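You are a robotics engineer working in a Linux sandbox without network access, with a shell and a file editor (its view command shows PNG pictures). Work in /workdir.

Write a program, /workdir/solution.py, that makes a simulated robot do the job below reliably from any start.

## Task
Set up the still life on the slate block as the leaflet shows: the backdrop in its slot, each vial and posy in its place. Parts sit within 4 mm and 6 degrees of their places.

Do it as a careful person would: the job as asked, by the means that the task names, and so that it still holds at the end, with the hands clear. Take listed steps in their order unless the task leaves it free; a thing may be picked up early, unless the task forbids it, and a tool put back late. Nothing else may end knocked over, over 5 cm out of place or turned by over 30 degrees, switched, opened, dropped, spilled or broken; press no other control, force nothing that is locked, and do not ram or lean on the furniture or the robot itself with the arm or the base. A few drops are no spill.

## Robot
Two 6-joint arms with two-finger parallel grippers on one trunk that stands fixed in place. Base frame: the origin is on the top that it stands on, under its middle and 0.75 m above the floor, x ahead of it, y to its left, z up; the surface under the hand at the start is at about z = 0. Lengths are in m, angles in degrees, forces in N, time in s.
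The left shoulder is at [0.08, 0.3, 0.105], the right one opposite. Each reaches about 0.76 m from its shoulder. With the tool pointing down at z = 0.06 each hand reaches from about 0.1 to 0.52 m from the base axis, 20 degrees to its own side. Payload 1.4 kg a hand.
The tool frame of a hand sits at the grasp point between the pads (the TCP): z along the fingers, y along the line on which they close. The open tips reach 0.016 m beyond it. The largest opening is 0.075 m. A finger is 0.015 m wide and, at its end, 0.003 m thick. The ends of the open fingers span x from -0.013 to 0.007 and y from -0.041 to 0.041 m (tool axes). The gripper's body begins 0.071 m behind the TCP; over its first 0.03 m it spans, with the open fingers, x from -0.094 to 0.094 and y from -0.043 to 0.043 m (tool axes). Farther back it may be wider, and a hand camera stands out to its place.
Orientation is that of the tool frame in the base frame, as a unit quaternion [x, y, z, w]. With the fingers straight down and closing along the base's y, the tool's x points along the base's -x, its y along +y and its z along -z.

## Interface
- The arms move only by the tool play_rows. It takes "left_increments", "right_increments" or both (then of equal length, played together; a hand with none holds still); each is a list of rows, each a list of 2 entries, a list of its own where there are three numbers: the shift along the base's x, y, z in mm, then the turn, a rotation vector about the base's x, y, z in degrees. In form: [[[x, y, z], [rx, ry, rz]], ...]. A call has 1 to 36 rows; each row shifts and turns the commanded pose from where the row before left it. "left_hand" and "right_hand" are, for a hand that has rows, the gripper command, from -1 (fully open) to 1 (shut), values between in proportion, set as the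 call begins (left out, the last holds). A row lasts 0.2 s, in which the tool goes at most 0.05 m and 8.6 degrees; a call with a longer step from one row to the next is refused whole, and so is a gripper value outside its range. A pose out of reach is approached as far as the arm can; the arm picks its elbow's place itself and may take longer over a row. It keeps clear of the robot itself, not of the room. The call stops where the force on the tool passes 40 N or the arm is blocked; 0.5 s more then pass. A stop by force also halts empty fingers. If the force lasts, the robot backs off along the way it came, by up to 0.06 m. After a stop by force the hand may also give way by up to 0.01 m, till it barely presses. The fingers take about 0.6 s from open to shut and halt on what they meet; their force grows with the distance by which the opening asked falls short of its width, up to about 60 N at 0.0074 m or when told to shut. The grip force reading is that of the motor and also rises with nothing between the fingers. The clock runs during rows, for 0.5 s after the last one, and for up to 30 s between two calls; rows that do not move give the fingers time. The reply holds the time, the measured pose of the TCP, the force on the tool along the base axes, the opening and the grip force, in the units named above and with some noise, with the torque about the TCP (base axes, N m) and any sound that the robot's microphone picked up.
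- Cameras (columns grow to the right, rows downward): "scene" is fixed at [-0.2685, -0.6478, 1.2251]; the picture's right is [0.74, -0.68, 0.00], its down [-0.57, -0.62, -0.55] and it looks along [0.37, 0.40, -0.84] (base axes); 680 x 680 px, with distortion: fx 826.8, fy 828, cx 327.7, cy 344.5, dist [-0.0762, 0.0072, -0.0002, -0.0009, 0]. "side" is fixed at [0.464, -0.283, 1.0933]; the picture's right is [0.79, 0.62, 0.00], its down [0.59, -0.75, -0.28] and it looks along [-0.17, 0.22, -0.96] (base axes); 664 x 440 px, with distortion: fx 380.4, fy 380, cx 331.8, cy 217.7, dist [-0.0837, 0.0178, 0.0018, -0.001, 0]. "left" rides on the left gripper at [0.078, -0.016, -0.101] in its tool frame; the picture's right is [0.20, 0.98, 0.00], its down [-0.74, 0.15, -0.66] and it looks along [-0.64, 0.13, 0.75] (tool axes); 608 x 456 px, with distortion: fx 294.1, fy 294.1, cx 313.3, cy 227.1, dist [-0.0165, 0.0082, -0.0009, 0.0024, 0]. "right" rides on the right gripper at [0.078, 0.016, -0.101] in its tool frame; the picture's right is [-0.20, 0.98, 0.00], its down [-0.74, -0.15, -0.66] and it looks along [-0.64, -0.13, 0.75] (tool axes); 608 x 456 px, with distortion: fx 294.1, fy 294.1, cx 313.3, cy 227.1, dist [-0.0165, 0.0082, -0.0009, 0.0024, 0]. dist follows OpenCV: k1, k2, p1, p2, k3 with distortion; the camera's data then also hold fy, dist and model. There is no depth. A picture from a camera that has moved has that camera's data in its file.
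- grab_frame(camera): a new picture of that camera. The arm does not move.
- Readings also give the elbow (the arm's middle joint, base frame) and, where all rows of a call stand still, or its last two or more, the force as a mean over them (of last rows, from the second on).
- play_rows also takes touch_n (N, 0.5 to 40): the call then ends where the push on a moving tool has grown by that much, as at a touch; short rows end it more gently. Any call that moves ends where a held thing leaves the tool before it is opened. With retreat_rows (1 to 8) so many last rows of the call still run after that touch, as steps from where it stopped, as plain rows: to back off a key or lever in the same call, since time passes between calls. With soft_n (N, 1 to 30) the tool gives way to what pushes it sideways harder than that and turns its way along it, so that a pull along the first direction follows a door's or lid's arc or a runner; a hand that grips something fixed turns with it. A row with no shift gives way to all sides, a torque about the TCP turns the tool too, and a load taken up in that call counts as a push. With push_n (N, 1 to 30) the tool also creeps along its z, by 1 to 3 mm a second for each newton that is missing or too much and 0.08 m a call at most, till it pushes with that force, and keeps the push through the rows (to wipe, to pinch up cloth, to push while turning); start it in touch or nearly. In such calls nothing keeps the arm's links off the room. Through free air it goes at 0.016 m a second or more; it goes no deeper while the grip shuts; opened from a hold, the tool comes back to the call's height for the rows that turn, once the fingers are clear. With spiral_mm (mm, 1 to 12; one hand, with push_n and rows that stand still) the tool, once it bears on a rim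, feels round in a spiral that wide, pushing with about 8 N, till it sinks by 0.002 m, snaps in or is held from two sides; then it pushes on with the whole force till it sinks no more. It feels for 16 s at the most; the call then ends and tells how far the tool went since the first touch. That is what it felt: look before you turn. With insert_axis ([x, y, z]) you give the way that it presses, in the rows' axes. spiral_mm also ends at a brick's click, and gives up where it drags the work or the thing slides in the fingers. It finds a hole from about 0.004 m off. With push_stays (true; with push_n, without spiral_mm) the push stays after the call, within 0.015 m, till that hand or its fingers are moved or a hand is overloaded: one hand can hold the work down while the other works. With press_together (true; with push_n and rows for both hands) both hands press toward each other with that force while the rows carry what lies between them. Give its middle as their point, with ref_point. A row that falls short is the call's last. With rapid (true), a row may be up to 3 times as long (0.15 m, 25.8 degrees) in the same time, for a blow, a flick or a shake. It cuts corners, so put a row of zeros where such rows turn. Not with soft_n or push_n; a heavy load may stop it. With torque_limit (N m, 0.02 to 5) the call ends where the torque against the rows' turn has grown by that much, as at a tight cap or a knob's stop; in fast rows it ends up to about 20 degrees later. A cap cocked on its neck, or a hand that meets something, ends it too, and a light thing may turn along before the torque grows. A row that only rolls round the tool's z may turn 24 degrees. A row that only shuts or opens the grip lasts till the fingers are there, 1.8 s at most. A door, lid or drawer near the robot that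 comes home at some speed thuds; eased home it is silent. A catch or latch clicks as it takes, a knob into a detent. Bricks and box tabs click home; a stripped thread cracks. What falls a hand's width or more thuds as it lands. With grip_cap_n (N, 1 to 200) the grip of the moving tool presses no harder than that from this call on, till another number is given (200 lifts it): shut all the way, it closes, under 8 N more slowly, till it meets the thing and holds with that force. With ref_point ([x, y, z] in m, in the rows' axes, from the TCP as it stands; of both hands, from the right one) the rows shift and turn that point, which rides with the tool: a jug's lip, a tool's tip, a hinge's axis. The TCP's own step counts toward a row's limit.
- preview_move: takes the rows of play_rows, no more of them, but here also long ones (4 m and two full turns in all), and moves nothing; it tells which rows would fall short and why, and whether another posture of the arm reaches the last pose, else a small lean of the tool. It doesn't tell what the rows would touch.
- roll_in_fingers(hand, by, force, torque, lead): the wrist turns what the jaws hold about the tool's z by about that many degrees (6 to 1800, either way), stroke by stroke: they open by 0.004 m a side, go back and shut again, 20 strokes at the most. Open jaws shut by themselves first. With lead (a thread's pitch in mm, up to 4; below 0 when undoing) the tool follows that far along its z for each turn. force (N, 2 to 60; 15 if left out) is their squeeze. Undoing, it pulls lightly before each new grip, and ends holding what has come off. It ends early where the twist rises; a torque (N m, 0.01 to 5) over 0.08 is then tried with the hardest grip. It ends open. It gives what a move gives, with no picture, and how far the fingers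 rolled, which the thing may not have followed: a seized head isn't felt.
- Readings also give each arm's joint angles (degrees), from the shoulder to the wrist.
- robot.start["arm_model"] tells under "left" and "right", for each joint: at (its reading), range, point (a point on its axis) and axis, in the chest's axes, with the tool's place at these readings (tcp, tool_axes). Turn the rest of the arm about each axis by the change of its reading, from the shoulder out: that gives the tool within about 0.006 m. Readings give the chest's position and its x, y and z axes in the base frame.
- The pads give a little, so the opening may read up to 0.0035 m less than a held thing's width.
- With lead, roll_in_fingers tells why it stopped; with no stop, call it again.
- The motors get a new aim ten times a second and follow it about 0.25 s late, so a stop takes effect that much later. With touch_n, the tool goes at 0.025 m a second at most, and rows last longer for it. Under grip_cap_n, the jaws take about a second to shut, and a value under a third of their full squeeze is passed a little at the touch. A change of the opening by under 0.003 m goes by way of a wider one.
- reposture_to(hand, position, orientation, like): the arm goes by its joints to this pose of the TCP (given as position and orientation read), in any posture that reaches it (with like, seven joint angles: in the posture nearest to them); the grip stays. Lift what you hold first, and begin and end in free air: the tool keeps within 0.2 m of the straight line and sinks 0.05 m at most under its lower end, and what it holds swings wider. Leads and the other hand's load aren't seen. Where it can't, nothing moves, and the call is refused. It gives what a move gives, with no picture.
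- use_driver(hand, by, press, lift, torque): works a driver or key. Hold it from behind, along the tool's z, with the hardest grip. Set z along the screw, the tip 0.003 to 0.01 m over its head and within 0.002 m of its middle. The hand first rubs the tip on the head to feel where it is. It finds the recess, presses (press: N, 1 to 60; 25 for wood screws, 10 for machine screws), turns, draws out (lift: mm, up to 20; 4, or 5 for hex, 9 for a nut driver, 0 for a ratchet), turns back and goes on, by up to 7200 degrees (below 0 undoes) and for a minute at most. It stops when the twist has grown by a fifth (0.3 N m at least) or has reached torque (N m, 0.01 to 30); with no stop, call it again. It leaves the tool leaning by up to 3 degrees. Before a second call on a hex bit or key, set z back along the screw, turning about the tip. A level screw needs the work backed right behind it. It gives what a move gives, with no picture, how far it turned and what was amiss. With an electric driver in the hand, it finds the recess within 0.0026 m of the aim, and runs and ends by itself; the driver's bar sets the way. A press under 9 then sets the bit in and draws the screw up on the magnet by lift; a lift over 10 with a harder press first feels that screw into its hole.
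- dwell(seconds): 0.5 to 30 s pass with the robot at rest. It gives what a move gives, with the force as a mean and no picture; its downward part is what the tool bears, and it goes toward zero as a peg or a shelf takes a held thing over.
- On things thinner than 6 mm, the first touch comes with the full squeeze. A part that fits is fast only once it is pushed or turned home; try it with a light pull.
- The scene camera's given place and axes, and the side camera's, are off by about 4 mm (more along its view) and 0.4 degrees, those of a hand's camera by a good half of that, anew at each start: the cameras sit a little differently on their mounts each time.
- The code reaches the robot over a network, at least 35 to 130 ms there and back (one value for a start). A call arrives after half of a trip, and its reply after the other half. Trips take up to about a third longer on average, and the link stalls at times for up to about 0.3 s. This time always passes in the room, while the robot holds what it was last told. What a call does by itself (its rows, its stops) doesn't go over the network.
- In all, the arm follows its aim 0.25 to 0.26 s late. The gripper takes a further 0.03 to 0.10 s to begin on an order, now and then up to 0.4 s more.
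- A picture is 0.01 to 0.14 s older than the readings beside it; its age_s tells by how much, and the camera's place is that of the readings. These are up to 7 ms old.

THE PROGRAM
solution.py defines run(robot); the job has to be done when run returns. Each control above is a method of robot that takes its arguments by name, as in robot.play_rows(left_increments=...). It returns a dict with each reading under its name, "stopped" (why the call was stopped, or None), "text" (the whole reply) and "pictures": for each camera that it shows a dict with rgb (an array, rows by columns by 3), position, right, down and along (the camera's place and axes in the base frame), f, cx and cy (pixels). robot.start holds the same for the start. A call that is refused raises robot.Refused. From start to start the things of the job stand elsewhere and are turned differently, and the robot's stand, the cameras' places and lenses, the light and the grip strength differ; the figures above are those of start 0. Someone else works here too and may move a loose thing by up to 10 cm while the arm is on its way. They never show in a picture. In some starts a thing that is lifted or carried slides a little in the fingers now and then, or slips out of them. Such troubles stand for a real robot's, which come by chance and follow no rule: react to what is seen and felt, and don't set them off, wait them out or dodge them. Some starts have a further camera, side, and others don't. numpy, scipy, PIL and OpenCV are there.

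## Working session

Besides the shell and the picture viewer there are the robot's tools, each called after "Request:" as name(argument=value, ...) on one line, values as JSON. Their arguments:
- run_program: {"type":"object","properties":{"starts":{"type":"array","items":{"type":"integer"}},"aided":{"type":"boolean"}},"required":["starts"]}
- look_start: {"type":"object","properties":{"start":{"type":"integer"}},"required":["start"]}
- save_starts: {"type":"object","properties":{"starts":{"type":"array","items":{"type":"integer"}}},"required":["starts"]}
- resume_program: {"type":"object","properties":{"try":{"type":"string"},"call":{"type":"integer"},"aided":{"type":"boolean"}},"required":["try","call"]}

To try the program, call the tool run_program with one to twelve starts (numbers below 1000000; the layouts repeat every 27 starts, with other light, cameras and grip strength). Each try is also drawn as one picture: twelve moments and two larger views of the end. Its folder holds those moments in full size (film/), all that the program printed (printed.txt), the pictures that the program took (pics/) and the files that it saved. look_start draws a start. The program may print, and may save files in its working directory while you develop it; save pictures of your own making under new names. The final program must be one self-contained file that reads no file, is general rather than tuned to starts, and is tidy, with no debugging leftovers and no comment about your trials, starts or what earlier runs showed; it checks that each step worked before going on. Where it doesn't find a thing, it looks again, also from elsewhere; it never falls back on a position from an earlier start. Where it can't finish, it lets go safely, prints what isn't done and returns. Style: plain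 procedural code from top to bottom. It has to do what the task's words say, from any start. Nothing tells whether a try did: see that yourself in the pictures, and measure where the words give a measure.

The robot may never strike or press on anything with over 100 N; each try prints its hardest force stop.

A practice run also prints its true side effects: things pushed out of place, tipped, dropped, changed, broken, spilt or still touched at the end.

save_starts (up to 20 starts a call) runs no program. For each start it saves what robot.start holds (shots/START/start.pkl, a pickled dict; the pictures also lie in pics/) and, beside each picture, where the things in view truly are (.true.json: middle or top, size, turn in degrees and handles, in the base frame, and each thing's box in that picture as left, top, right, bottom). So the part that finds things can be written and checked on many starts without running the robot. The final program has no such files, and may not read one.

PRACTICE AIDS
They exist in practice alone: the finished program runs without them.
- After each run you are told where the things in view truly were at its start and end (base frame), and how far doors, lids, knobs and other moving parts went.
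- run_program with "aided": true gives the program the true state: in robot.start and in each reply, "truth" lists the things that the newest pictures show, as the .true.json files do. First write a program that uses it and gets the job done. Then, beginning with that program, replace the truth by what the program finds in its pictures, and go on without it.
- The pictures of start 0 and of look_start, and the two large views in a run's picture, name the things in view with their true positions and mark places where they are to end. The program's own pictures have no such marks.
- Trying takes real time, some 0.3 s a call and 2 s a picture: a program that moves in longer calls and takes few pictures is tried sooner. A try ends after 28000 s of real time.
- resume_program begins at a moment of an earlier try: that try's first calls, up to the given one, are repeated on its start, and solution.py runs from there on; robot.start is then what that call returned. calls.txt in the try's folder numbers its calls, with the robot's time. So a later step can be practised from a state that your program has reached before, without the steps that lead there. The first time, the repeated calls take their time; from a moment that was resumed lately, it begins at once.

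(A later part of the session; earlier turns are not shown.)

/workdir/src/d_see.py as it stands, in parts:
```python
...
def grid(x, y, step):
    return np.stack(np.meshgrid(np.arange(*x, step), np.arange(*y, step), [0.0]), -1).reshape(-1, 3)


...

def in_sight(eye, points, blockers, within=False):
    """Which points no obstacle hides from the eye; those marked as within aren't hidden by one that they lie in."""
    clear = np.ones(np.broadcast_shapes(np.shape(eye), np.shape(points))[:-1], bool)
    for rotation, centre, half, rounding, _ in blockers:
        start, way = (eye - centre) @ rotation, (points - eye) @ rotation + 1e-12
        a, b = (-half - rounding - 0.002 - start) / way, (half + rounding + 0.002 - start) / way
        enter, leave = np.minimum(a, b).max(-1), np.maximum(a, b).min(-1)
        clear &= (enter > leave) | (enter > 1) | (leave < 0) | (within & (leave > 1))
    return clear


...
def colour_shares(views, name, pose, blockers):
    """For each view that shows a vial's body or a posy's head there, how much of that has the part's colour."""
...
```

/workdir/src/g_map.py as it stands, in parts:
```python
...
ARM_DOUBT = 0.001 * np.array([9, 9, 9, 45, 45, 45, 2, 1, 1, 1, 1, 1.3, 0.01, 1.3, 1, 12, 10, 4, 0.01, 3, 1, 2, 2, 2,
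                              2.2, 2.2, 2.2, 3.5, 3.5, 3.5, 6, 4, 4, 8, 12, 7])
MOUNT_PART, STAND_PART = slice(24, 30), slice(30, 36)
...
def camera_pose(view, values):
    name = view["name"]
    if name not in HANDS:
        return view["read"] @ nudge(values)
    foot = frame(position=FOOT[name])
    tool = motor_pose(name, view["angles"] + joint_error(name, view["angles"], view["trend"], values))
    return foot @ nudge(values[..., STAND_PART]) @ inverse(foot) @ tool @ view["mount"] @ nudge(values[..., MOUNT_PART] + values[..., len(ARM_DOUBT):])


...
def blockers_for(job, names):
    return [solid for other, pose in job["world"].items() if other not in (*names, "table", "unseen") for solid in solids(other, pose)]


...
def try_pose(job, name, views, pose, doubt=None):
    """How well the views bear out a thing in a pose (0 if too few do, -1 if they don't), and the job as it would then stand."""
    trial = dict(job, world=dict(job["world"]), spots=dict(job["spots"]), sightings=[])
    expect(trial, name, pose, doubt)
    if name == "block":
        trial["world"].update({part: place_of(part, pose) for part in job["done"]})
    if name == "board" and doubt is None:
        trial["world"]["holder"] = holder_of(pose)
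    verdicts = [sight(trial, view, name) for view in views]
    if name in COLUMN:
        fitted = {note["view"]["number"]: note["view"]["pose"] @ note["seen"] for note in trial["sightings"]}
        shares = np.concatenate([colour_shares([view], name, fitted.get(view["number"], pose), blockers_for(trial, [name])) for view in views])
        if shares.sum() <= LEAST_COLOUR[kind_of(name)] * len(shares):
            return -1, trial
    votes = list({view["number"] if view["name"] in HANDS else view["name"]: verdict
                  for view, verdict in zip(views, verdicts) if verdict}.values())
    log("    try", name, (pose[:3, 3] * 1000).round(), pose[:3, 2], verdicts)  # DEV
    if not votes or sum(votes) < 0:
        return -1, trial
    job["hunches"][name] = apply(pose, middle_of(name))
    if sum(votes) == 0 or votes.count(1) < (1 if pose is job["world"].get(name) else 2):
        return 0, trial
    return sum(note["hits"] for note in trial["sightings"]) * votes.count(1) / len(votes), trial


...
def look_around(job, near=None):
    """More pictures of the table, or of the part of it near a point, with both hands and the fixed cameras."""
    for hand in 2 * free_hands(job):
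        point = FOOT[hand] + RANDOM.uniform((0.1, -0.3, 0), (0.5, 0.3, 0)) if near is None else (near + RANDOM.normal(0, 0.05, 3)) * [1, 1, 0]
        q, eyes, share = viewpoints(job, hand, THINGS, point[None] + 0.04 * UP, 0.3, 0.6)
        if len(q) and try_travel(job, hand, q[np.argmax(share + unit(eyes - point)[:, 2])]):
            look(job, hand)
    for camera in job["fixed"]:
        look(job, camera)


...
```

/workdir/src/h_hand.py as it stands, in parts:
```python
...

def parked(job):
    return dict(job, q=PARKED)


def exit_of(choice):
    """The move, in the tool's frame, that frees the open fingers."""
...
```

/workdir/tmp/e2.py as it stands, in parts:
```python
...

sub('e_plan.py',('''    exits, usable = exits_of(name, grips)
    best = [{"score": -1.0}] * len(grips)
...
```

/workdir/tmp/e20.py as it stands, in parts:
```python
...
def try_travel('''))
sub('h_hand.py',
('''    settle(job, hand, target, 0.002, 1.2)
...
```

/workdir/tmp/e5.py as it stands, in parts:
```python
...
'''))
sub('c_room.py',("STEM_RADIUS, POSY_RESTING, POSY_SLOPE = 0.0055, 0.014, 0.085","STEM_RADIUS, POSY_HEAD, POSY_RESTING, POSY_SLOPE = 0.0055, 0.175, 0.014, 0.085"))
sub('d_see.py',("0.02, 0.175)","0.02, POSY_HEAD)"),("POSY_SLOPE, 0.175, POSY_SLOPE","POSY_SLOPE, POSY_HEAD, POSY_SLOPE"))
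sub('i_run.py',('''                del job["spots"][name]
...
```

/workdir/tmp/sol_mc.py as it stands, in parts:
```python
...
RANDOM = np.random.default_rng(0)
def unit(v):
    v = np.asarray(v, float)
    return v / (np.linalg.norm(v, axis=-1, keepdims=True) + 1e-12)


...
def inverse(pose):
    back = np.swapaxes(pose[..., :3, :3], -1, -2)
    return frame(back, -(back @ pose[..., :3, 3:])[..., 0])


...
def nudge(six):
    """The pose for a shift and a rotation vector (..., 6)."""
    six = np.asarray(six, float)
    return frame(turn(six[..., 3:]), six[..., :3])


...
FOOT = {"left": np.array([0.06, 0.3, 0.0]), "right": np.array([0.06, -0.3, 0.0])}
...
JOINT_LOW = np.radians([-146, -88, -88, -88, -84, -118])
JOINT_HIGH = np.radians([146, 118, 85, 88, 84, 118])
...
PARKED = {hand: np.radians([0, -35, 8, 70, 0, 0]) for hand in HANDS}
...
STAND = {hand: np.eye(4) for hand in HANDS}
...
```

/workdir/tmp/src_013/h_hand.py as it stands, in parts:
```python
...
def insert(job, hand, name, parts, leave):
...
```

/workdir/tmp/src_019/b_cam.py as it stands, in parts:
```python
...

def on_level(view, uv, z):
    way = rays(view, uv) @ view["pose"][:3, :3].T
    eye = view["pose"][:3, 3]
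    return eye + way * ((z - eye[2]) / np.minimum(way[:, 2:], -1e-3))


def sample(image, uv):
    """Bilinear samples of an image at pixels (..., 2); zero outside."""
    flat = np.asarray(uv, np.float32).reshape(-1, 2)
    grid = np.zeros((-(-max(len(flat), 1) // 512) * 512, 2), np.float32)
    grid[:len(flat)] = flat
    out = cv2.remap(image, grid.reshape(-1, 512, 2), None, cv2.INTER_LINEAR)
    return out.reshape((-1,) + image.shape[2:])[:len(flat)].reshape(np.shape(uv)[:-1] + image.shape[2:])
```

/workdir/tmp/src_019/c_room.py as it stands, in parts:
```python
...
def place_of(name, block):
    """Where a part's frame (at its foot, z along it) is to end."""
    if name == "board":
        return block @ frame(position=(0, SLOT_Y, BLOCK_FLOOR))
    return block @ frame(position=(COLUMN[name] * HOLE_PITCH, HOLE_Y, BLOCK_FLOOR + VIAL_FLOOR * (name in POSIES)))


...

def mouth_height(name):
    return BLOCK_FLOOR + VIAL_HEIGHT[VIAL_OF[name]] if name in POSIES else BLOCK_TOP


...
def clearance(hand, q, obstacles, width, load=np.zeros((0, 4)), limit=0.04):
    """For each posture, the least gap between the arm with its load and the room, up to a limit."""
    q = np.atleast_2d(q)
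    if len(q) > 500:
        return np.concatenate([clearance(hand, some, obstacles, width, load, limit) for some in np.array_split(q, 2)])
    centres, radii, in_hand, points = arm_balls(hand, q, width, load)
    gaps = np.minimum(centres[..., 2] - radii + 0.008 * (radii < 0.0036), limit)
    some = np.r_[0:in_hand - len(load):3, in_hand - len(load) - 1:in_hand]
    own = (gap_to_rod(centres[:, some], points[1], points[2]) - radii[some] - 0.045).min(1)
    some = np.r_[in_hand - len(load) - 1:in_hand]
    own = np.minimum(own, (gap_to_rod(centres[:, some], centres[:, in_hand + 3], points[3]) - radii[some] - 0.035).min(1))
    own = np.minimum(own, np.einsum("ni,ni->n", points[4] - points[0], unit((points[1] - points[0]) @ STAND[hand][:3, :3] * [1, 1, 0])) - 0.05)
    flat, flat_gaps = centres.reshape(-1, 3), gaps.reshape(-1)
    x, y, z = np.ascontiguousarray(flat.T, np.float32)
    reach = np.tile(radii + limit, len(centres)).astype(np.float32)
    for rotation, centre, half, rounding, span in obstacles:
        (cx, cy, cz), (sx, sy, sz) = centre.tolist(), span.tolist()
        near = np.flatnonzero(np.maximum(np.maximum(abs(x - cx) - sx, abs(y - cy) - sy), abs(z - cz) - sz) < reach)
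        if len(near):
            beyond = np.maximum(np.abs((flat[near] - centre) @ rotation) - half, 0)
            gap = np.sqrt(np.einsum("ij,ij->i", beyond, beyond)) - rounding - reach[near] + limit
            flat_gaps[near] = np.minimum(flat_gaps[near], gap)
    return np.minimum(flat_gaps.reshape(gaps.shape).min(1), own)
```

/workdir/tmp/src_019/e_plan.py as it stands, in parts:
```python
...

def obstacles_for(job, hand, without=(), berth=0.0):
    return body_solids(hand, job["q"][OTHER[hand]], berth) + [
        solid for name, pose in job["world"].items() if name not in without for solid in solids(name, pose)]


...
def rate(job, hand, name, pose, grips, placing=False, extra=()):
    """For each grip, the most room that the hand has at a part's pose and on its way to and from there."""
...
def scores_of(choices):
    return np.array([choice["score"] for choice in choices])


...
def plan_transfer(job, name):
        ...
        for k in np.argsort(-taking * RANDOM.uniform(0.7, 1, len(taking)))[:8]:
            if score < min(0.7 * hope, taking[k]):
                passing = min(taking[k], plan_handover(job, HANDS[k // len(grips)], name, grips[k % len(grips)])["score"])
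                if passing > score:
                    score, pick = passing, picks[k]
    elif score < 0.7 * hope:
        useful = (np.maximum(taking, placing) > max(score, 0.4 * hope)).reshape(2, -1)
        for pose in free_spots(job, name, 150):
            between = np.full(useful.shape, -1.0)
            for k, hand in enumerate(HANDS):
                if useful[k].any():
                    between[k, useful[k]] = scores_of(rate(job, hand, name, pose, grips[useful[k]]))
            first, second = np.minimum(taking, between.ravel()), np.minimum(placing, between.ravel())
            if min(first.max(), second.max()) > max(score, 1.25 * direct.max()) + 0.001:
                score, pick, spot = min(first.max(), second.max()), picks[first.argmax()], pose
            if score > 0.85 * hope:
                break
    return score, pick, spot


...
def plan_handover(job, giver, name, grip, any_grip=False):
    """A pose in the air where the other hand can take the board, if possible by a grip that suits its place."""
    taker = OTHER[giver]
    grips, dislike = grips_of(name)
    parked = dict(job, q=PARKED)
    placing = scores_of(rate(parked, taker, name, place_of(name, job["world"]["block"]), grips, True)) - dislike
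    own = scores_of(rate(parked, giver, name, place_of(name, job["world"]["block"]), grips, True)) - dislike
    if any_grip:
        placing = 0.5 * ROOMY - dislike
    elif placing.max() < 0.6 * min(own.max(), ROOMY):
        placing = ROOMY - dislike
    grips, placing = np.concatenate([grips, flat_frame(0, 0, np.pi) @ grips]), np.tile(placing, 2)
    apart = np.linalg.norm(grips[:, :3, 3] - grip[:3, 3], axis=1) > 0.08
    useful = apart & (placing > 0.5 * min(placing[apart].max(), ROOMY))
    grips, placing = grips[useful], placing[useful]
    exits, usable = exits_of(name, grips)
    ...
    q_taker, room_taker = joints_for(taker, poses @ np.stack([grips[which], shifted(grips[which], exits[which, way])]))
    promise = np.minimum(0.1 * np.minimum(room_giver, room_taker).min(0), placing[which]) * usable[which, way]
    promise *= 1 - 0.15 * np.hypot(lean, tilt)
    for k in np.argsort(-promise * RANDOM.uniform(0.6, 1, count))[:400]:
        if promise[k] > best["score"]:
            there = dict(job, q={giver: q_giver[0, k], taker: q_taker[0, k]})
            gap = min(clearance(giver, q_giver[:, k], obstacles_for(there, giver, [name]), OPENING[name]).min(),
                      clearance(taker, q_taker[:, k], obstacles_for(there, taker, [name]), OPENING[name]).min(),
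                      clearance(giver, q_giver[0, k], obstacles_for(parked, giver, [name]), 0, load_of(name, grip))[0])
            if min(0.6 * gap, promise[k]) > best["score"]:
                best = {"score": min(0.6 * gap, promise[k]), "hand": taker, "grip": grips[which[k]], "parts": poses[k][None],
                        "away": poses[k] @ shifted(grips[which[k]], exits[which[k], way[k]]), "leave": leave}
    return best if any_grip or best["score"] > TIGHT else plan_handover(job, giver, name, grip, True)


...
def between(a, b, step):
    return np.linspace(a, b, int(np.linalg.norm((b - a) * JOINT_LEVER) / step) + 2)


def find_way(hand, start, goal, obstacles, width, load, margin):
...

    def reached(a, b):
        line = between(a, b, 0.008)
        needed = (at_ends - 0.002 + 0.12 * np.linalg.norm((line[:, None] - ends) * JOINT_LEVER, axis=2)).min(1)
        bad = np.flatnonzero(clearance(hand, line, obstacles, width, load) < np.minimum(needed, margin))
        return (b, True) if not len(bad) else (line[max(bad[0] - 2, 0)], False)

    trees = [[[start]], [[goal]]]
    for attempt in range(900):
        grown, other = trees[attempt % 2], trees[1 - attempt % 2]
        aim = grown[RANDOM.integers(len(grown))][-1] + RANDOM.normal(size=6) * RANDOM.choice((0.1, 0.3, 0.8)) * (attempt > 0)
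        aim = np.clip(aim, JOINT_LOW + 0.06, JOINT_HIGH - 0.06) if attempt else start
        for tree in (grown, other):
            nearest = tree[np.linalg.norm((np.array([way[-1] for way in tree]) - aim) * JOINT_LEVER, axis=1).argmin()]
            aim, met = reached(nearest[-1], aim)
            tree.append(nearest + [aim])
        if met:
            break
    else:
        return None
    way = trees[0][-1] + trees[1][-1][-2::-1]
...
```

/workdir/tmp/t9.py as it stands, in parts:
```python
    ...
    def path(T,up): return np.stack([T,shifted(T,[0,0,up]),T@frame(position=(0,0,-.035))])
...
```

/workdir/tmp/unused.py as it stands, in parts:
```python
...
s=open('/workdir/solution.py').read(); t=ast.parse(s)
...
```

View /workdir/shots/14/pics/000_side.png

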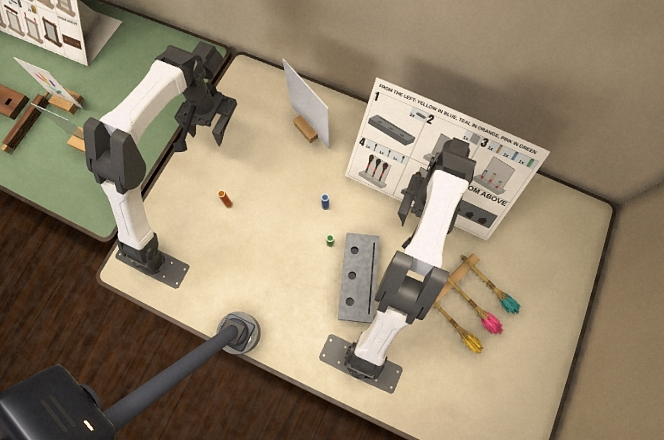

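```bash
cd /workdir && cat ed.py && cp -r src tmp/src_021 && python - <<'E'
import re,sys
sys.path.insert(0,'.')
def rm(file,name):
    p='src/'+file; s=open(p).read()
    s2=re.sub(r'def %s\(.*?\n\n\n'%name,'',s,count=1,flags=re.S); assert s2!=s; open(p,'w').write(s2)
def sub(file,*pairs):
    p='src/'+file; s=open(p).read()
    for a,b in pairs:
        assert s.count(a)==1,(a,s.count(a)); s=s.replace(a,b)
    open(p,'w').write(s)
rm('b_cam.py','rays'); rm('b_cam.py','on_level'); rm('c_room.py','mouth_height')
sub('b_cam.py',('''    grid = np.zeros((-(-max(len(flat), 1) // 512) * 512, 2), np.float32)
    grid[:len(flat)] = flat
    out = cv2.remap(image, grid.reshape''','''    padded = np.zeros((-(-max(len(flat), 1) // 512) * 512, 2), np.float32)
    padded[:len(flat)] = flat
    out = cv2.remap(image, padded.reshape'''))
sub('d_see.py',('blockers, within=False):','blockers, inside=False):'),('marked as within aren','marked as inside aren'),('(within & (leave > 1))','(inside & (leave > 1))'))
sub('e_plan.py',('between = np.full(useful.shape, -1.0)','there = np.full(useful.shape, -1.0)'),('between[k, useful[k]] =','there[k, useful[k]] ='),
 ('np.minimum(taking, between.ravel()), np.minimum(placing, between.ravel())','np.minimum(taking, there.ravel()), np.minimum(placing, there.ravel())'),
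 ('''    parked = dict(job, q=PARKED)
    placing = scores_of(rate(parked, taker, name, place_of(name, job["world"]["block"]), grips, True)) - dislike
    own = scores_of(rate(parked, giver, name, place_of(name, job["world"]["block"]), grips, True)) - dislike
''','''    placing, own = (scores_of(rate(parked(job), hand, name, place_of(name, job["world"]["block"]), grips, True)) - dislike
                    for hand in (taker, giver))
'''),('obstacles_for(parked, giver','obstacles_for(parked(job), giver'),
 ('def obstacles_for(','def parked(job):\n    return dict(job, q=PARKED)\n\n\ndef obstacles_for('),
 ('''    for attempt in range(900):
        grown, other = trees[attempt % 2], trees[1 - attempt % 2]
        aim = grown[RANDOM.integers(len(grown))][-1] + RANDOM.normal(size=6) * RANDOM.choice((0.1, 0.3, 0.8)) * (attempt > 0)
        aim = np.clip(aim, JOINT_LOW + 0.06, JOINT_HIGH - 0.06) if attempt else start
        for tree in (grown, other):''','''    for round_ in range(900):
        growing, other = trees[round_ % 2], trees[1 - round_ % 2]
        aim = growing[RANDOM.integers(len(growing))][-1] + RANDOM.normal(size=6) * RANDOM.choice((0.1, 0.3, 0.8)) * (round_ > 0)
        aim = np.clip(aim, JOINT_LOW + 0.06, JOINT_HIGH - 0.06) if round_ else start
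        for tree in (growing, other):'''))
sub('h_hand.py',('def parked(job):\n    return dict(job, q=PARKED)\n\n\n',''))
E
python build.py && python tmp/unused.py && awk 'length>135{print FILENAME": "FNR": "length}' src/*.py; cat fake.py | head -70
```

```text
def sub(f,*pairs):
    s=open('/workdir/src/'+f).read()
    for a,b in pairs:
        assert s.count(a)>=1,(f,a); s=s.replace(a,b)
    open('/workdir/src/'+f,'w').write(s)
def fn(f,name,text):
    s=open('/workdir/src/'+f).read()+'\n\n'
    i=s.index('\ndef '+name+'(')+1; j=s.index('\n\n\n',i)+3
    s=s[:i]+(text.strip('\n')+'\n\n\n' if text.strip() else '')+s[j:]
    open('/workdir/src/'+f,'w').write(s.rstrip('\n')+'\n')
unused ['run']
dups []
2250 151 7
src/c_room.py: 166: 143
src/g_map.py: 47: 151
src/g_map.py: 202: 143
src/g_map.py: 347: 142
src/h_hand.py: 56: 161
src/h_hand.py: 82: 211
src/h_hand.py: 205: 200
src/h_hand.py: 218: 138
src/h_hand.py: 225: 146
src/h_hand.py: 234: 141
src/h_hand.py: 237: 141
src/h_hand.py: 260: 137
src/h_hand.py: 291: 140
src/h_hand.py: 339: 138
src/h_hand.py: 374: 137
src/i_run.py: 153: 207
# kinematic stand-in with oracle sight: catches crashes and planning failures
import sys,os; sys.path[:0]=['/workdir']
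from tools import load,full_world,LAY
exec(compile(open('/workdir/solution.py').read(),'/workdir/solution.py','exec'))
os.makedirs('/workdir/tmp/dry',exist_ok=True); os.chdir('/workdir/tmp/dry')
class Fake:
    Refused=KeyError
    def __init__(s,n):
        s.start=load(n); s.r={k:v for k,v in s.start.items() if k!='pictures'}; s.W=full_world(n); s.r['stopped']=None; s.r['text']=''; s.pics=0; s.worst=1
        s.T={h:frame(Rotation.from_quat(s.r[h+'_orientation']).as_matrix(),s.r[h+'_position']) for h in HANDS}; s.q={h:motor_angles(h,s.T[h]) for h in HANDS}
    def dwell(s,**kw): return dict(s.r)
    def play_rows(s,**kw):
        for h in HANDS:
            rows=kw.get(h+'_increments',[]); assert len(rows)<=36
            for d,r in rows:
                assert np.linalg.norm(d)<50 and np.linalg.norm(r)<8.6
                s.T[h]=frame(turn(np.radians(r))@s.T[h][:3,:3],s.T[h][:3,3]+np.array(d)/1000); s.r['clock']+=.2
                q=motor_angles(h,s.T[h]); t=weight_torques(h,q); D=STICTION+STICTION_UNDER_LOAD*abs(t); q=q+SAG*t; s.q[h]=np.clip(s.q[h],q-.85*D,q+.85*D)
            if h+'_hand' in kw: s.r[h+'_width']=(1-kw[h+'_hand'])*.0375 or THICKNESS[kind_of(CUR[0])]-.001
            T=motor_pose(h,s.q[h]); s.r[h+'_position']=T[:3,3]; s.r[h+'_orientation']=Rotation.from_matrix(T[:3,:3]).as_quat()
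        s.r['clock']+=.6; return dict(s.r)
STIFFNESS=STIFFNESS*30
CUR=[None]; Wrap=lambda r:r
def save(*a): pass
LOGS=[]
def log(*a): LOGS.append(a)
def take_view(job,name,*a): job['robot'].pics+=1; job['views']=job['views'][-9:]+[dict(name=name,number=job['robot'].pics)]
def follow_bystanders(job): pass
def find_lost(job,views):
    for n in lost_things(job): expect(job,n,job['robot'].W[n])
    return True
def doubt_at(job,name,point): return np.diag([1,.5,.2])*RANDOM.choice((.0009,.003))**2
def find_all(job):
    for n,P in job['robot'].W.items():
        if n in THINGS: expect(job,n,P)
        else: job['world'][n]=P
    return True
def sight(job,v,n): return 1
def adjust(job): pass
def search(v,n,p,*a,**k): return p[0],1
_rg=reach_and_grip
def reach_and_grip(job,name,*a): CUR[0]=name; return _rg(job,name,*a)
_fw=find_way
def find_way(*a):
    t=time.time(); w=_fw(*a)
    if time.time()-t>2 or w is None: print('   slow way %.1fs'%(time.time()-t),CUR,w is not None,sys._getframe(2).f_code.co_name,clearance(a[0],np.array(a[1:3]),*a[3:6])*1000)
    return w
for s in (LAY[int(sys.argv[1])::2] if len(sys.argv)==2 else map(int,sys.argv[2:])):
    f=Fake(s); t=time.time(); LOGS.clear(); import io,contextlib; o=io.StringIO()
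    with contextlib.redirect_stdout(o): run(f)
    print(o.getvalue().strip().split('\n')[-1][:40],o.getvalue().count('slow'),end=' '); print(s,'clock %d pics %d cpu %d plans %d'%(f.r['clock'],f.pics,time.time()-t,sum(a[0]=='PLAN' for a in LOGS)),{str(a[1:]) for a in LOGS if a[0]=='TROUBLE'},'MB',resource.getrusage(0).ru_maxrss//1024,flush=True)
    if sys.argv[1]=='v': [print(*a) for a in LOGS]
```

```bash
cd /workdir && python - <<'E'
from ed import *
sub('c_room.py',('''    own = np.minimum(own, np.einsum("ni,ni->n", points[4] - points[0], unit((points[1] - points[0]) @ STAND[hand][:3, :3] * [1, 1, 0])) - 0.05)
''','''    ahead = unit((points[1] - points[0]) @ STAND[hand][:3, :3] * [1, 1, 0])
    own = np.minimum(own, np.einsum("ni,ni->n", points[4] - points[0], ahead) - 0.05)
'''))
sub('g_map.py',('''    return foot @ nudge(values[..., STAND_PART]) @ inverse(foot) @ tool @ view["mount"] @ nudge(values[..., MOUNT_PART] + values[..., len(ARM_DOUBT):])
''','''    mount = view["mount"] @ nudge(values[..., MOUNT_PART] + values[..., len(ARM_DOUBT):])
    return foot @ nudge(values[..., STAND_PART]) @ inverse(foot) @ tool @ mount
'''),
('''        shares = np.concatenate([colour_shares([view], name, fitted.get(view["number"], pose), blockers_for(trial, [name])) for view in views])
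''','''        blockers = blockers_for(trial, [name])
        shares = np.concatenate([colour_shares([view], name, fitted.get(view["number"], pose), blockers) for view in views])
'''))
E
sed -n 347,350p src/g_map.py; python - <<'E'
import os; os.chdir('/workdir')
from ed import *
sub('g_map.py',('''        point = FOOT[hand] + RANDOM.uniform((0.1, -0.3, 0), (0.5, 0.3, 0)) if near is None else (near + RANDOM.normal(0, 0.05, 3)) * [1, 1, 0]
''','''        if near is None:
            point = FOOT[hand] + RANDOM.uniform((0.1, -0.3, 0), (0.5, 0.3, 0))
        else:
            point = (near + RANDOM.normal(0, 0.05, 3)) * [1, 1, 0]
'''))
E
python build.py dev.py && (OMP_NUM_THREADS=1 timeout 500 python fake.py x 14 24 & OMP_NUM_THREADS=1 timeout 500 python fake.py x 26 2; wait) ; python build.py && python tmp/unused.py
```

```text
    """More pictures of the table, or of the part of it near a point, with both hands and the fixed cameras."""
    for hand in 2 * free_hands(job):
        point = FOOT[hand] + RANDOM.uniform((0.1, -0.3, 0), (0.5, 0.3, 0)) if near is None else (near + RANDOM.normal(0, 0.05, 3)) * [1, 1, 0]
        q, eyes, share = viewpoints(job, hand, THINGS, point[None] + 0.04 * UP, 0.3, 0.6)
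The still life is set up. 0 26 clock 998 pics 286 cpu 32 plans 13 set() MB 175
The still life is set up. 1 14 clock 931 pics 282 cpu 36 plans 12 {'(RuntimeError("the board can\'t be set in with this grip"), [\'work_on\', \'bring\'], \'\')'} MB 198
The still life is set up. 0 2 clock 834 pics 264 cpu 35 plans 13 set() MB 175
The still life is set up. 0 24 clock 950 pics 281 cpu 53 plans 13 set() MB 198
unused ['run']
dups []
2256 146 3
```

Request:
run_program(starts=[83,70,81,88,95,105,107,104,85])

```text
start 83: the program ran to its end; ended at 1549 s after 781 calls; force stops 0; side effects: none; picture: runs/022_start83/film.png
truly, at the start (base frame, m): slate block middle [0.196, -0.172, 0.015], turned 116.0 degrees; backdrop board middle [0.286, 0.146, 0.116], turned -12.0 degrees; short glass vial middle [0.419, -0.075, 0.028], turned -178.0 degrees; pink dried posy middle [0.489, -0.436, 0.02], turned -14.0 degrees; medium glass vial middle [0.36, -0.073, 0.036], turned -41.0 degrees; yellow dried posy middle [0.472, -0.504, 0.02], turned -14.0 degrees; tall glass vial middle [0.099, 0.067, 0.044], turned -41.0 degrees; teal dried posy middle [0.506, -0.368, 0.02], turned -14.0 degrees; slotted block middle [0.286, 0.148, 0.013], turned -12.0 degrees; stem rest middle [0.416, -0.418, 0.007], turned -14.0 degrees; still life leaflet middle [0.56, -0.025, 0.133], turned -44.0 degrees
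truly, at the end (base frame, m): slate block middle [0.196, -0.172, 0.015], turned 116.0 degrees; backdrop board middle [0.168, -0.186, 0.118], turned -64.0 degrees; short glass vial middle [0.184, -0.105, 0.036], turned 41.0 degrees; pink dried posy middle [0.184, -0.105, 0.118], turned -130.0 degrees; medium glass vial middle [0.24, -0.222, 0.044], turned -121.0 degrees; yellow dried posy middle [0.239, -0.221, 0.118], turned -123.0 degrees; tall glass vial middle [0.212, -0.164, 0.052], turned -28.0 degrees; teal dried posy middle [0.212, -0.164, 0.118], turned -136.0 degrees; slotted block middle [0.286, 0.145, 0.013], turned -16.0 degrees; stem rest middle [0.416, -0.418, 0.007], turned -14.0 degrees; still life leaflet middle [0.56, -0.025, 0.133], turned -44.0 degrees
the board doesn't come to rest on its seat
the board doesn't come to rest on its seat
the board doesn't come to rest on its seat
The still life is set up.

start 70: the program ran to its end; ended at 2065 s after 1000 calls; force stops 0; side effects: none; picture: runs/022_start70/film.png
truly, at the start (base frame, m): slate block middle [0.198, -0.12, 0.015], turned 127.0 degrees; backdrop board middle [0.365, 0.209, 0.116], turned -83.0 degrees; short glass vial middle [0.302, 0.337, 0.028], turned 17.0 degrees; pink dried posy middle [0.275, -0.407, 0.02], turned -72.0 degrees; medium glass vial middle [0.116, 0.044, 0.036], turned -123.0 degrees; yellow dried posy middle [0.209, -0.428, 0.02], turned -72.0 degrees; tall glass vial middle [0.181, 0.127, 0.044], turned -90.0 degrees; teal dried posy middle [0.342, -0.386, 0.02], turned -72.0 degrees; slotted block middle [0.368, 0.209, 0.013], turned -83.0 degrees; stem rest middle [0.253, -0.335, 0.007], turned -72.0 degrees; still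 life leaflet middle [0.517, -0.118, 0.133], turned -87.0 degrees
truly, at the end (base frame, m): slate block middle [0.198, -0.12, 0.015], turned 127.0 degrees; backdrop board middle [0.173, -0.138, 0.118], turned -53.0 degrees; short glass vial middle [0.174, -0.057, 0.036], turned -52.0 degrees; pink dried posy middle [0.175, -0.057, 0.118], turned -126.0 degrees; medium glass vial middle [0.252, -0.161, 0.044], turned -164.0 degrees; yellow dried posy middle [0.252, -0.161, 0.118], turned -125.0 degrees; tall glass vial middle [0.213, -0.109, 0.052], turned -107.0 degrees; teal dried posy middle [0.213, -0.111, 0.118], turned -137.0 degrees; stem rest middle [0.253, -0.335, 0.007], turned -72.0 degrees; slotted block middle [0.366, 0.208, 0.013], turned -83.0 degrees; still life leaflet middle [0.517, -0.118, 0.133], turned -87.0 degrees
the teal posy isn't seen in its place
not found: teal posy
not found: teal posy
not found: teal posy
not found: teal posy
not found: teal posy
not found: teal posy
not found: teal posy
not found: teal posy
not found: teal posy
not found: teal posy
Not in its place: teal posy

start 81: the program ran to its end; ended at 1302 s after 636 calls; force stops 0; side effects: none; picture: runs/022_start81/film.png
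truly, at the start (base frame, m): slate block middle [0.366, -0.22, 0.015], turned 55.0 degrees; backdrop board middle [0.556, 0.096, 0.116], turned -111.0 degrees; short glass vial middle [0.404, -0.02, 0.028], turned -142.0 degrees; pink dried posy middle [0.274, -0.474, 0.02], turned -84.0 degrees; medium glass vial middle [0.241, -0.105, 0.036], turned -166.0 degrees; yellow dried posy middle [0.204, -0.481, 0.02], turned -84.0 degrees; tall glass vial middle [0.258, 0.187, 0.044], turned -65.0 degrees; teal dried posy middle [0.344, -0.467, 0.02], turned -84.0 degrees; stem rest middle [0.266, -0.399, 0.007], turned -84.0 degrees; still life leaflet middle [0.608, -0.237, 0.133], turned -97.0 degrees; slotted block middle [0.558, 0.095, 0.013], turned -111.0 degrees; clear pane middle [0.276, 0.663, 0.095], turned -90.0 degrees; slotted block middle [0.277, 0.663, 0.013], turned -90.0 degrees
truly, at the end (base frame, m): slate block middle [0.366, -0.22, 0.015], turned 55.0 degrees; backdrop board middle [0.34, -0.203, 0.118], turned -125.0 degrees; short glass vial middle [0.418, -0.177, 0.036], turned -45.0 degrees; pink dried posy middle [0.415, -0.175, 0.118], turned 83.0 degrees; medium glass vial middle [0.344, -0.284, 0.044], turned -24.0 degrees; yellow dried posy middle [0.344, -0.285, 0.118], turned 67.0 degrees; tall glass vial middle [0.381, -0.23, 0.052], turned -45.0 degrees; teal dried posy middle [0.381, -0.23, 0.118], turned 69.0 degrees; stem rest middle [0.266, -0.399, 0.007], turned -84.0 degrees; still life leaflet middle [0.608, -0.237, 0.133], turned -97.0 degrees; clear pane middle [0.276, 0.663, 0.095], turned -90.0 degrees; slotted block middle [0.563, 0.091, 0.013], turned -112.0 degrees
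Not in its place: pink posy

start 88: the program ran to its end; ended at 1163 s after 594 calls; force stops 0; side effects: none; picture: runs/022_start88/film.png
truly, at the start (base frame, m): slate block middle [0.247, -0.383, 0.015], turned 129.0 degrees; backdrop board middle [0.221, 0.098, 0.116], turned -67.0 degrees; short glass vial middle [0.385, -0.124, 0.028], turned 90.0 degrees; pink dried posy middle [0.543, -0.274, 0.02], turned -34.0 degrees; medium glass vial middle [0.329, -0.229, 0.036], turned -12.0 degrees; yellow dried posy middle [0.504, -0.333, 0.02], turned -34.0 degrees; tall glass vial middle [0.072, 0.08, 0.044], turned -37.0 degrees; teal dried posy middle [0.582, -0.216, 0.02], turned -34.0 degrees; stem rest middle [0.481, -0.233, 0.007], turned -34.0 degrees; slotted block middle [0.223, 0.099, 0.013], turned -67.0 degrees; still life leaflet middle [0.583, 0.021, 0.133], turned -46.0 degrees
truly, at the end (base frame, m): slate block middle [0.247, -0.383, 0.015], turned 129.0 degrees; backdrop board middle [0.222, -0.401, 0.118], turned 129.0 degrees; short glass vial middle [0.22, -0.321, 0.036], turned 46.0 degrees; pink dried posy middle [0.221, -0.32, 0.118], turned -75.0 degrees; medium glass vial middle [0.302, -0.422, 0.044], turned -45.0 degrees; yellow dried posy middle [0.301, -0.425, 0.118], turned -88.0 degrees; tall glass vial middle [0.261, -0.371, 0.052], turned 86.0 degrees; teal dried posy middle [0.261, -0.371, 0.118], turned -63.0 degrees; slotted block middle [0.223, 0.099, 0.013], turned -67.0 degrees; stem rest middle [0.481, -0.233, 0.007], turned -34.0 degrees
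the yellow posy has slid too far in the fingers
no longer seen where it was: pink posy
The still life is set up.

start 95: the program ran to its end; ended at 900 s after 455 calls; force stops 0; side effects: none; picture: runs/022_start95/film.png
truly, at the start (base frame, m): slate block middle [0.25, -0.21, 0.015], turned -161.0 degrees; backdrop board middle [0.587, 0.092, 0.116], turned -117.0 degrees; short glass vial middle [0.303, -0.105, 0.028], turned -4.0 degrees; pink dried posy middle [0.307, -0.497, 0.02], turned -113.0 degrees; medium glass vial middle [0.391, -0.05, 0.036], turned 153.0 degrees; yellow dried posy middle [0.243, -0.47, 0.02], turned -113.0 degrees; tall glass vial middle [0.285, 0.19, 0.044], turned -51.0 degrees; teal dried posy middle [0.371, -0.525, 0.02], turned -113.0 degrees; still life leaflet middle [0.584, -0.273, 0.133], turned -91.0 degrees; stem rest middle [0.336, -0.428, 0.007], turned -113.0 degrees; slotted block middle [0.589, 0.091, 0.013], turned -117.0 degrees; clear pane middle [0.276, 0.663, 0.095], turned -90.0 degrees; slotted block middle [0.277, 0.663, 0.013], turned -90.0 degrees
truly, at the end (base frame, m): slate block middle [0.25, -0.21, 0.015], turned -161.0 degrees; backdrop board middle [0.259, -0.24, 0.118], turned -161.0 degrees; short glass vial middle [0.182, -0.214, 0.036], turned -9.0 degrees; pink dried posy middle [0.182, -0.214, 0.118], turned -64.0 degrees; medium glass vial middle [0.306, -0.172, 0.044], turned 129.0 degrees; yellow dried posy middle [0.305, -0.174, 0.118], turned -6.0 degrees; tall glass vial middle [0.244, -0.193, 0.052], turned -62.0 degrees; teal dried posy middle [0.243, -0.194, 0.118], turned -5.0 degrees; stem rest middle [0.336, -0.428, 0.007], turned -113.0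 degrees; still life leaflet middle [0.584, -0.273, 0.133], turned -91.0 degrees; clear pane middle [0.276, 0.663, 0.095], turned -90.0 degrees
The still life is set up.

start 105: the program ran to its end; ended at 1232 s after 621 calls; force stops 0; side effects: none; picture: runs/022_start105/film.png
truly, at the start (base frame, m): slate block middle [0.277, -0.24, 0.015], turned 63.0 degrees; backdrop board middle [0.252, 0.038, 0.116], turned -48.0 degrees; short glass vial middle [0.239, -0.083, 0.028], turned 167.0 degrees; pink dried posy middle [0.476, -0.388, 0.02], turned -56.0 degrees; medium glass vial middle [0.391, 0.009, 0.036], turned -65.0 degrees; yellow dried posy middle [0.418, -0.427, 0.02], turned -56.0 degrees; tall glass vial middle [0.113, 0.128, 0.044], turned -56.0 degrees; teal dried posy middle [0.535, -0.349, 0.02], turned -56.0 degrees; slotted block middle [0.253, 0.039, 0.013], turned -48.0 degrees; stem rest middle [0.435, -0.326, 0.007], turned -56.0 degrees; still life leaflet middle [0.528, 0.061, 0.133], turned -46.0 degrees
truly, at the end (base frame, m): slate block middle [0.277, -0.24, 0.015], turned 63.0 degrees; backdrop board middle [0.25, -0.227, 0.118], turned -117.0 degrees; short glass vial middle [0.323, -0.191, 0.036], turned 52.0 degrees; pink dried posy middle [0.324, -0.19, 0.118], turned -118.0 degrees; medium glass vial middle [0.264, -0.306, 0.044], turned 52.0 degrees; yellow dried posy middle [0.262, -0.305, 0.118], turned 56.0 degrees; tall glass vial middle [0.293, -0.248, 0.052], turned -107.0 degrees; teal dried posy middle [0.293, -0.247, 0.118], turned 75.0 degrees; stem rest middle [0.435, -0.326, 0.007], turned -56.0 degrees; slotted block middle [0.253, 0.039, 0.013], turned -48.0 degrees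; still life leaflet middle [0.528, 0.061, 0.133], turned -46.0 degrees
The still life is set up.

start 107: the program ran to its end; ended at 1359 s after 687 calls; force stops 0; side effects: none; picture: runs/022_start107/film.png
truly, at the start (base frame, m): slate block middle [0.299, 0.196, 0.015], turned 158.0 degrees; backdrop board middle [0.466, 0.43, 0.116], turned -63.0 degrees; short glass vial middle [0.306, 0.364, 0.028], turned 10.0 degrees; pink dried posy middle [0.431, -0.193, 0.02], turned -122.0 degrees; medium glass vial middle [0.448, 0.298, 0.036], turned -115.0 degrees; yellow dried posy middle [0.371, -0.156, 0.02], turned -122.0 degrees; tall glass vial middle [0.381, 0.432, 0.044], turned -93.0 degrees; teal dried posy middle [0.49, -0.23, 0.02], turned -122.0 degrees; stem rest middle [0.47, -0.129, 0.007], turned -122.0 degrees; slotted block middle [0.464, 0.428, 0.013], turned -63.0 degrees; clear pane middle [0.276, 0.963, 0.095], turned -90.0 degrees; slotted block middle [0.277, 0.963, 0.013], turned -90.0 degrees
truly, at the end (base frame, m): slate block middle [0.299, 0.196, 0.015], turned 158.0 degrees; backdrop board middle [0.287, 0.168, 0.118], turned -22.0 degrees; short glass vial middle [0.245, 0.237, 0.036], turned -39.0 degrees; pink dried posy middle [0.245, 0.238, 0.118], turned -57.0 degrees; medium glass vial middle [0.366, 0.19, 0.044], turned 86.0 degrees; yellow dried posy middle [0.367, 0.191, 0.118], turned -81.0 degrees; tall glass vial middle [0.306, 0.213, 0.052], turned -131.0 degrees; teal dried posy middle [0.306, 0.213, 0.118], turned -57.0 degrees; slotted block middle [0.48, 0.436, 0.013], turned -52.0 degrees; stem rest middle [0.47, -0.129, 0.007], turned -122.0 degrees; still life leaflet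 middle [0.629, 0.207, 0.133], turned -91.0 degrees
the pink posy doesn't come to rest on its seat
The still life is set up.

start 104: the program ran to its end; ended at 868 s after 447 calls; force stops 0; side effects: none; picture: runs/022_start104/film.png
truly, at the start (base frame, m): slate block middle [0.267, -0.055, 0.015], turned 5.0 degrees; backdrop board middle [0.493, 0.079, 0.116], turned -64.0 degrees; short glass vial middle [0.365, 0.127, 0.028], turned 52.0 degrees; pink dried posy middle [0.327, -0.432, 0.02], turned -69.0 degrees; medium glass vial middle [0.341, -0.152, 0.036], turned -113.0 degrees; yellow dried posy middle [0.261, -0.457, 0.02], turned -69.0 degrees; tall glass vial middle [0.285, 0.186, 0.044], turned -84.0 degrees; teal dried posy middle [0.392, -0.407, 0.02], turned -69.0 degrees; stem rest middle [0.3, -0.362, 0.007], turned -69.0 degrees; slotted block middle [0.494, 0.08, 0.013], turned -64.0 degrees; clear pane middle [0.276, 0.663, 0.095], turned -90.0 degrees; slotted block middle [0.277, 0.663, 0.013], turned -90.0 degrees; still life leaflet middle [0.622, -0.25, 0.133], turned -87.0 degrees
truly, at the end (base frame, m): slate block middle [0.268, -0.055, 0.015], turned 5.0 degrees; backdrop board middle [0.264, -0.024, 0.118], turned 5.0 degrees; short glass vial middle [0.334, -0.067, 0.036], turned 160.0 degrees; pink dried posy middle [0.335, -0.066, 0.118], turned 101.0 degrees; medium glass vial middle [0.204, -0.078, 0.044], turned -120.0 degrees; yellow dried posy middle [0.204, -0.078, 0.118], turned 29.0 degrees; teal dried posy middle [0.269, -0.072, 0.118], turned 95.0 degrees; stem rest middle [0.3, -0.362, 0.007], turned -69.0 degrees; still life leaflet middle [0.622, -0.25, 0.133], turned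 -87.0 degrees; clear pane middle [0.276, 0.663, 0.095], turned -90.0 degrees; slotted block middle [0.493, 0.08, 0.013], turned -64.0 degrees
The still life is set up.

start 85: the program ran to its end; ended at 995 s after 507 calls; force stops 0; side effects: none; picture: runs/022_start85/film.png
truly, at the start (base frame, m): slate block middle [0.32, -0.086, 0.015], turned 56.0 degrees; backdrop board middle [0.284, 0.138, 0.116], turned -26.0 degrees; short glass vial middle [0.229, 0.071, 0.028], turned 25.0 degrees; pink dried posy middle [0.472, -0.301, 0.02], turned -32.0 degrees; medium glass vial middle [0.151, -0.059, 0.036], turned -121.0 degrees; yellow dried posy middle [0.435, -0.361, 0.02], turned -32.0 degrees; tall glass vial middle [0.178, 0.06, 0.044], turned -7.0 degrees; teal dried posy middle [0.509, -0.241, 0.02], turned -32.0 degrees; stem rest middle [0.408, -0.262, 0.007], turned -32.0 degrees; slotted block middle [0.285, 0.14, 0.013], turned -26.0 degrees; still life leaflet middle [0.638, -0.068, 0.133], turned -44.0 degrees
truly, at the end (base frame, m): slate block middle [0.32, -0.086, 0.015], turned 56.0 degrees; backdrop board middle [0.294, -0.069, 0.118], turned -123.0 degrees; short glass vial middle [0.371, -0.042, 0.036], turned 142.0 degrees; pink dried posy middle [0.372, -0.041, 0.118], turned 92.0 degrees; medium glass vial middle [0.299, -0.15, 0.044], turned -57.0 degrees; yellow dried posy middle [0.3, -0.151, 0.118], turned 63.0 degrees; tall glass vial middle [0.335, -0.096, 0.052], turned 32.0 degrees; teal dried posy middle [0.334, -0.097, 0.118], turned 105.0 degrees; slotted block middle [0.285, 0.14, 0.013], turned -26.0 degrees; stem rest middle [0.408, -0.262, 0.007], turned -32.0 degrees
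The still life is set up.
```

```bash
cd /workdir; cp solution.py tmp/final_022.py; ls runs/022_start70/ ; ls runs/022_start70/pics | wc -l; ls runs/022_start70/pics | tail -4; cat runs/022_start70/printed.txt | head -20; tail -3 runs/022_start70/calls.txt; cat > tmp/chk.py <<'E'
import sys,re,numpy as np
# stdin: "truly, at the end" lines
for line in sys.stdin:
    if 'middle' not in line: continue
    T={m[0].strip():(np.array(eval(m[1])),float(m[2])) for m in re.findall(r'(?:: |; )([a-z ]+) middle (\[[^\]]*\]), turned (-?[\d.]+)',line)}
    b,yaw=T['slate block']; c,s=np.cos(np.radians(yaw)),np.sin(np.radians(yaw)); R=np.array([[c,s,0],[-s,c,0],[0,0,1]])
    G={'backdrop board':(0,31,103),'short glass vial':(65,-18,21),'medium glass vial':(-65,-18,29),'tall glass vial':(0,-18,37),'pink dried posy':(65,-18,103),'yellow dried posy':(-65,-18,103),'teal dried posy':(0,-18,103)}
    print(line[:6],' '.join('%s %.1f'%(n.split()[0],np.linalg.norm(R@(T[n][0]-b)*1000-G[n])) for n in G if n in T))
E
```

```text
calls.txt
film
film.png
pics
printed.txt
solution.py
1078
996_left.json
996_left.png
998_right.json
998_right.png
the teal posy isn't seen in its place
not found: teal posy
not found: teal posy
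not found: teal posy
not found: teal posy
not found: teal posy
not found: teal posy
not found: teal posy
not found: teal posy
not found: teal posy
not found: teal posy
Not in its place: teal posy
998 2044.2 s grab_frame
999 2061.0 s play_rows
1000 2065.1 s play_rows
```

View /workdir/runs/022_start70/film.png

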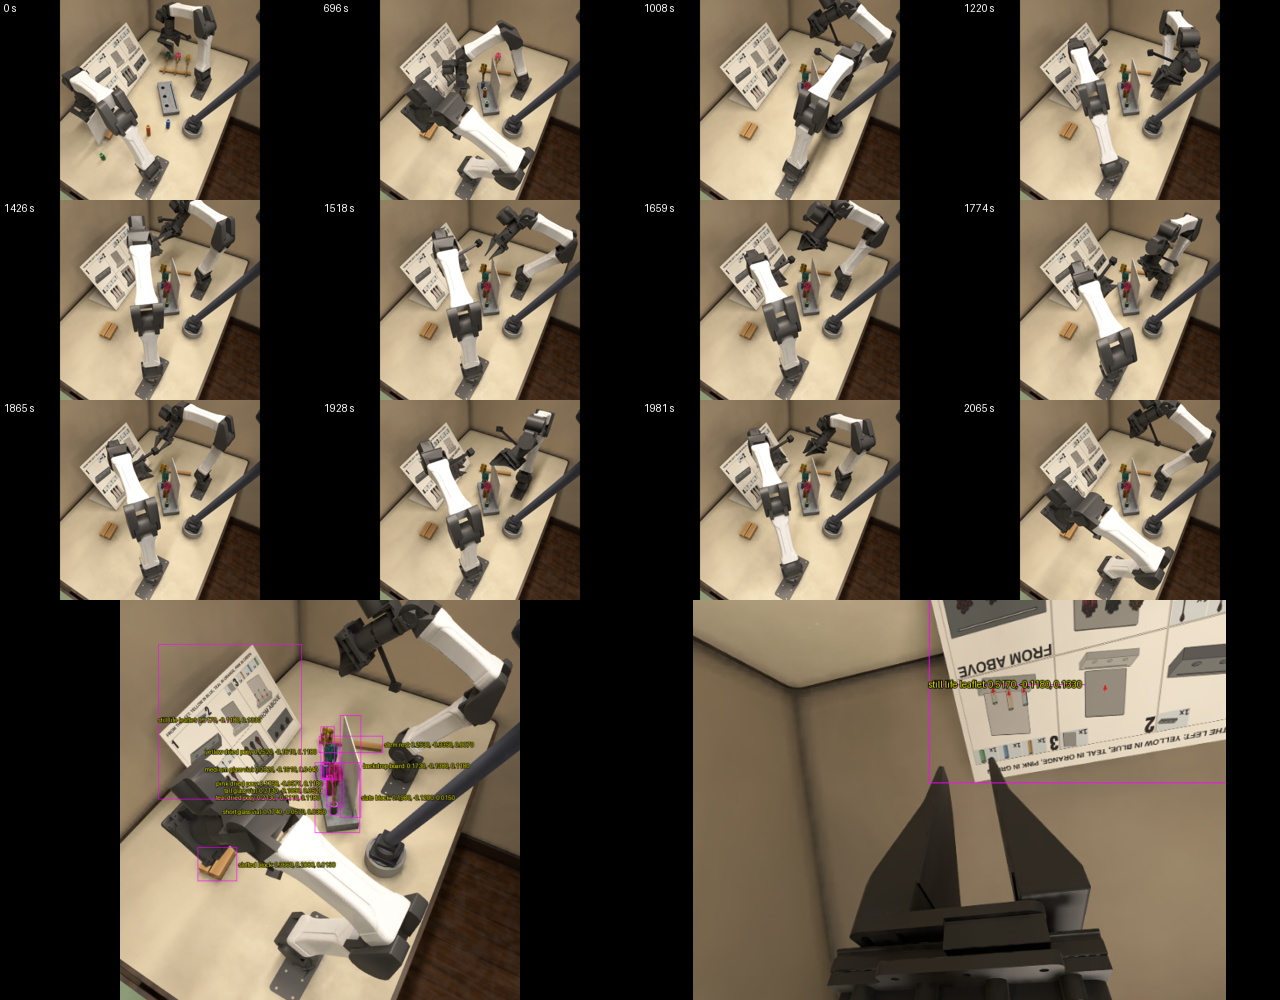

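View /workdir/runs/022_start81/film.png

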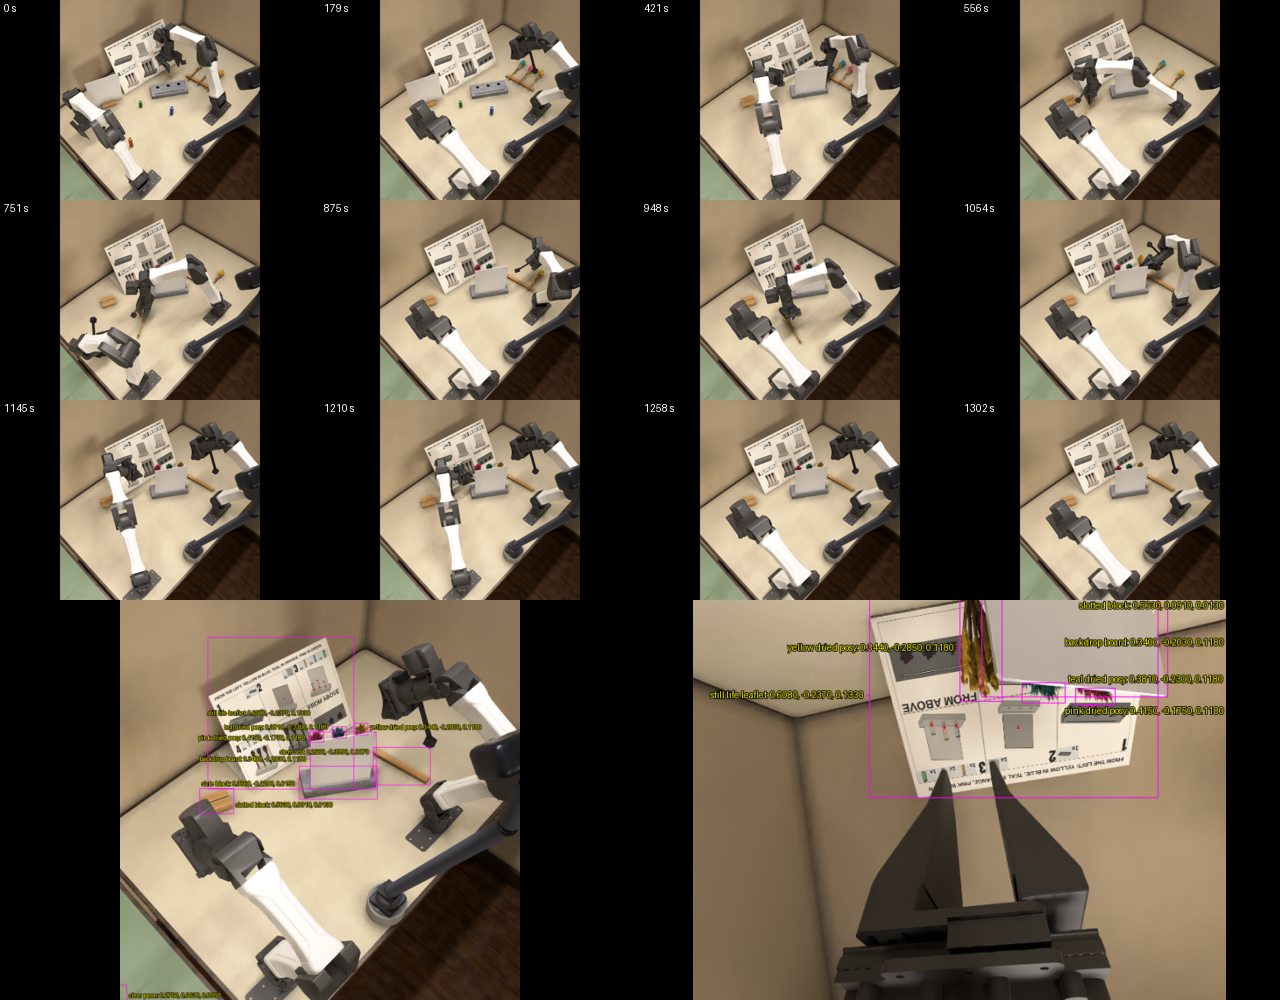

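```bash
cd /workdir && for s in 70 83 88 107; do echo $s $(grep dwell runs/022_start$s/calls.txt | awk '{print $1"@"$2}'); done; n=$(grep dwell runs/022_start70/calls.txt | head -1 | cut -d' ' -f1); ls runs/022_start70/pics/*.png | awk -F/ '{print $4}' | awk -F_ -v n=$n '$1>n-60 && $1<n+30' | tr '\n' ' '
```

```text
70 507@980.5 554@1087.0 600@1182.0 653@1295.2 703@1399.4 750@1493.7 798@1595.3 844@1693.7 897@1811.8 947@1928.2
83 117@301.2 144@357.4 172@422.6
88 265@543.6 439@870.3
107 576@1128.9
453_right.png 454_scene.png 455_side.png 457_scene.png 458_side.png 459_right.png 461_left.png 463_left.png 469_left.png 470_right.png 471_scene.png 472_side.png 474_right.png 476_right.png 480_left.png 481_scene.png 482_side.png 484_left.png 485_scene.png 486_side.png 493_left.png 494_scene.png 495_side.png 497_scene.png 498_side.png 499_left.png 505_scene.png 506_side.png 507_left.png 513_left.png 514_scene.png 515_side.png 517_left.png 519_scene.png 520_side.png 522_left.png 524_left.png 525_left.png 526_scene.png 527_side.png 529_right.png 531_right.png 532_left.png 533_right.png 534_scene.png 535_side.png 
```

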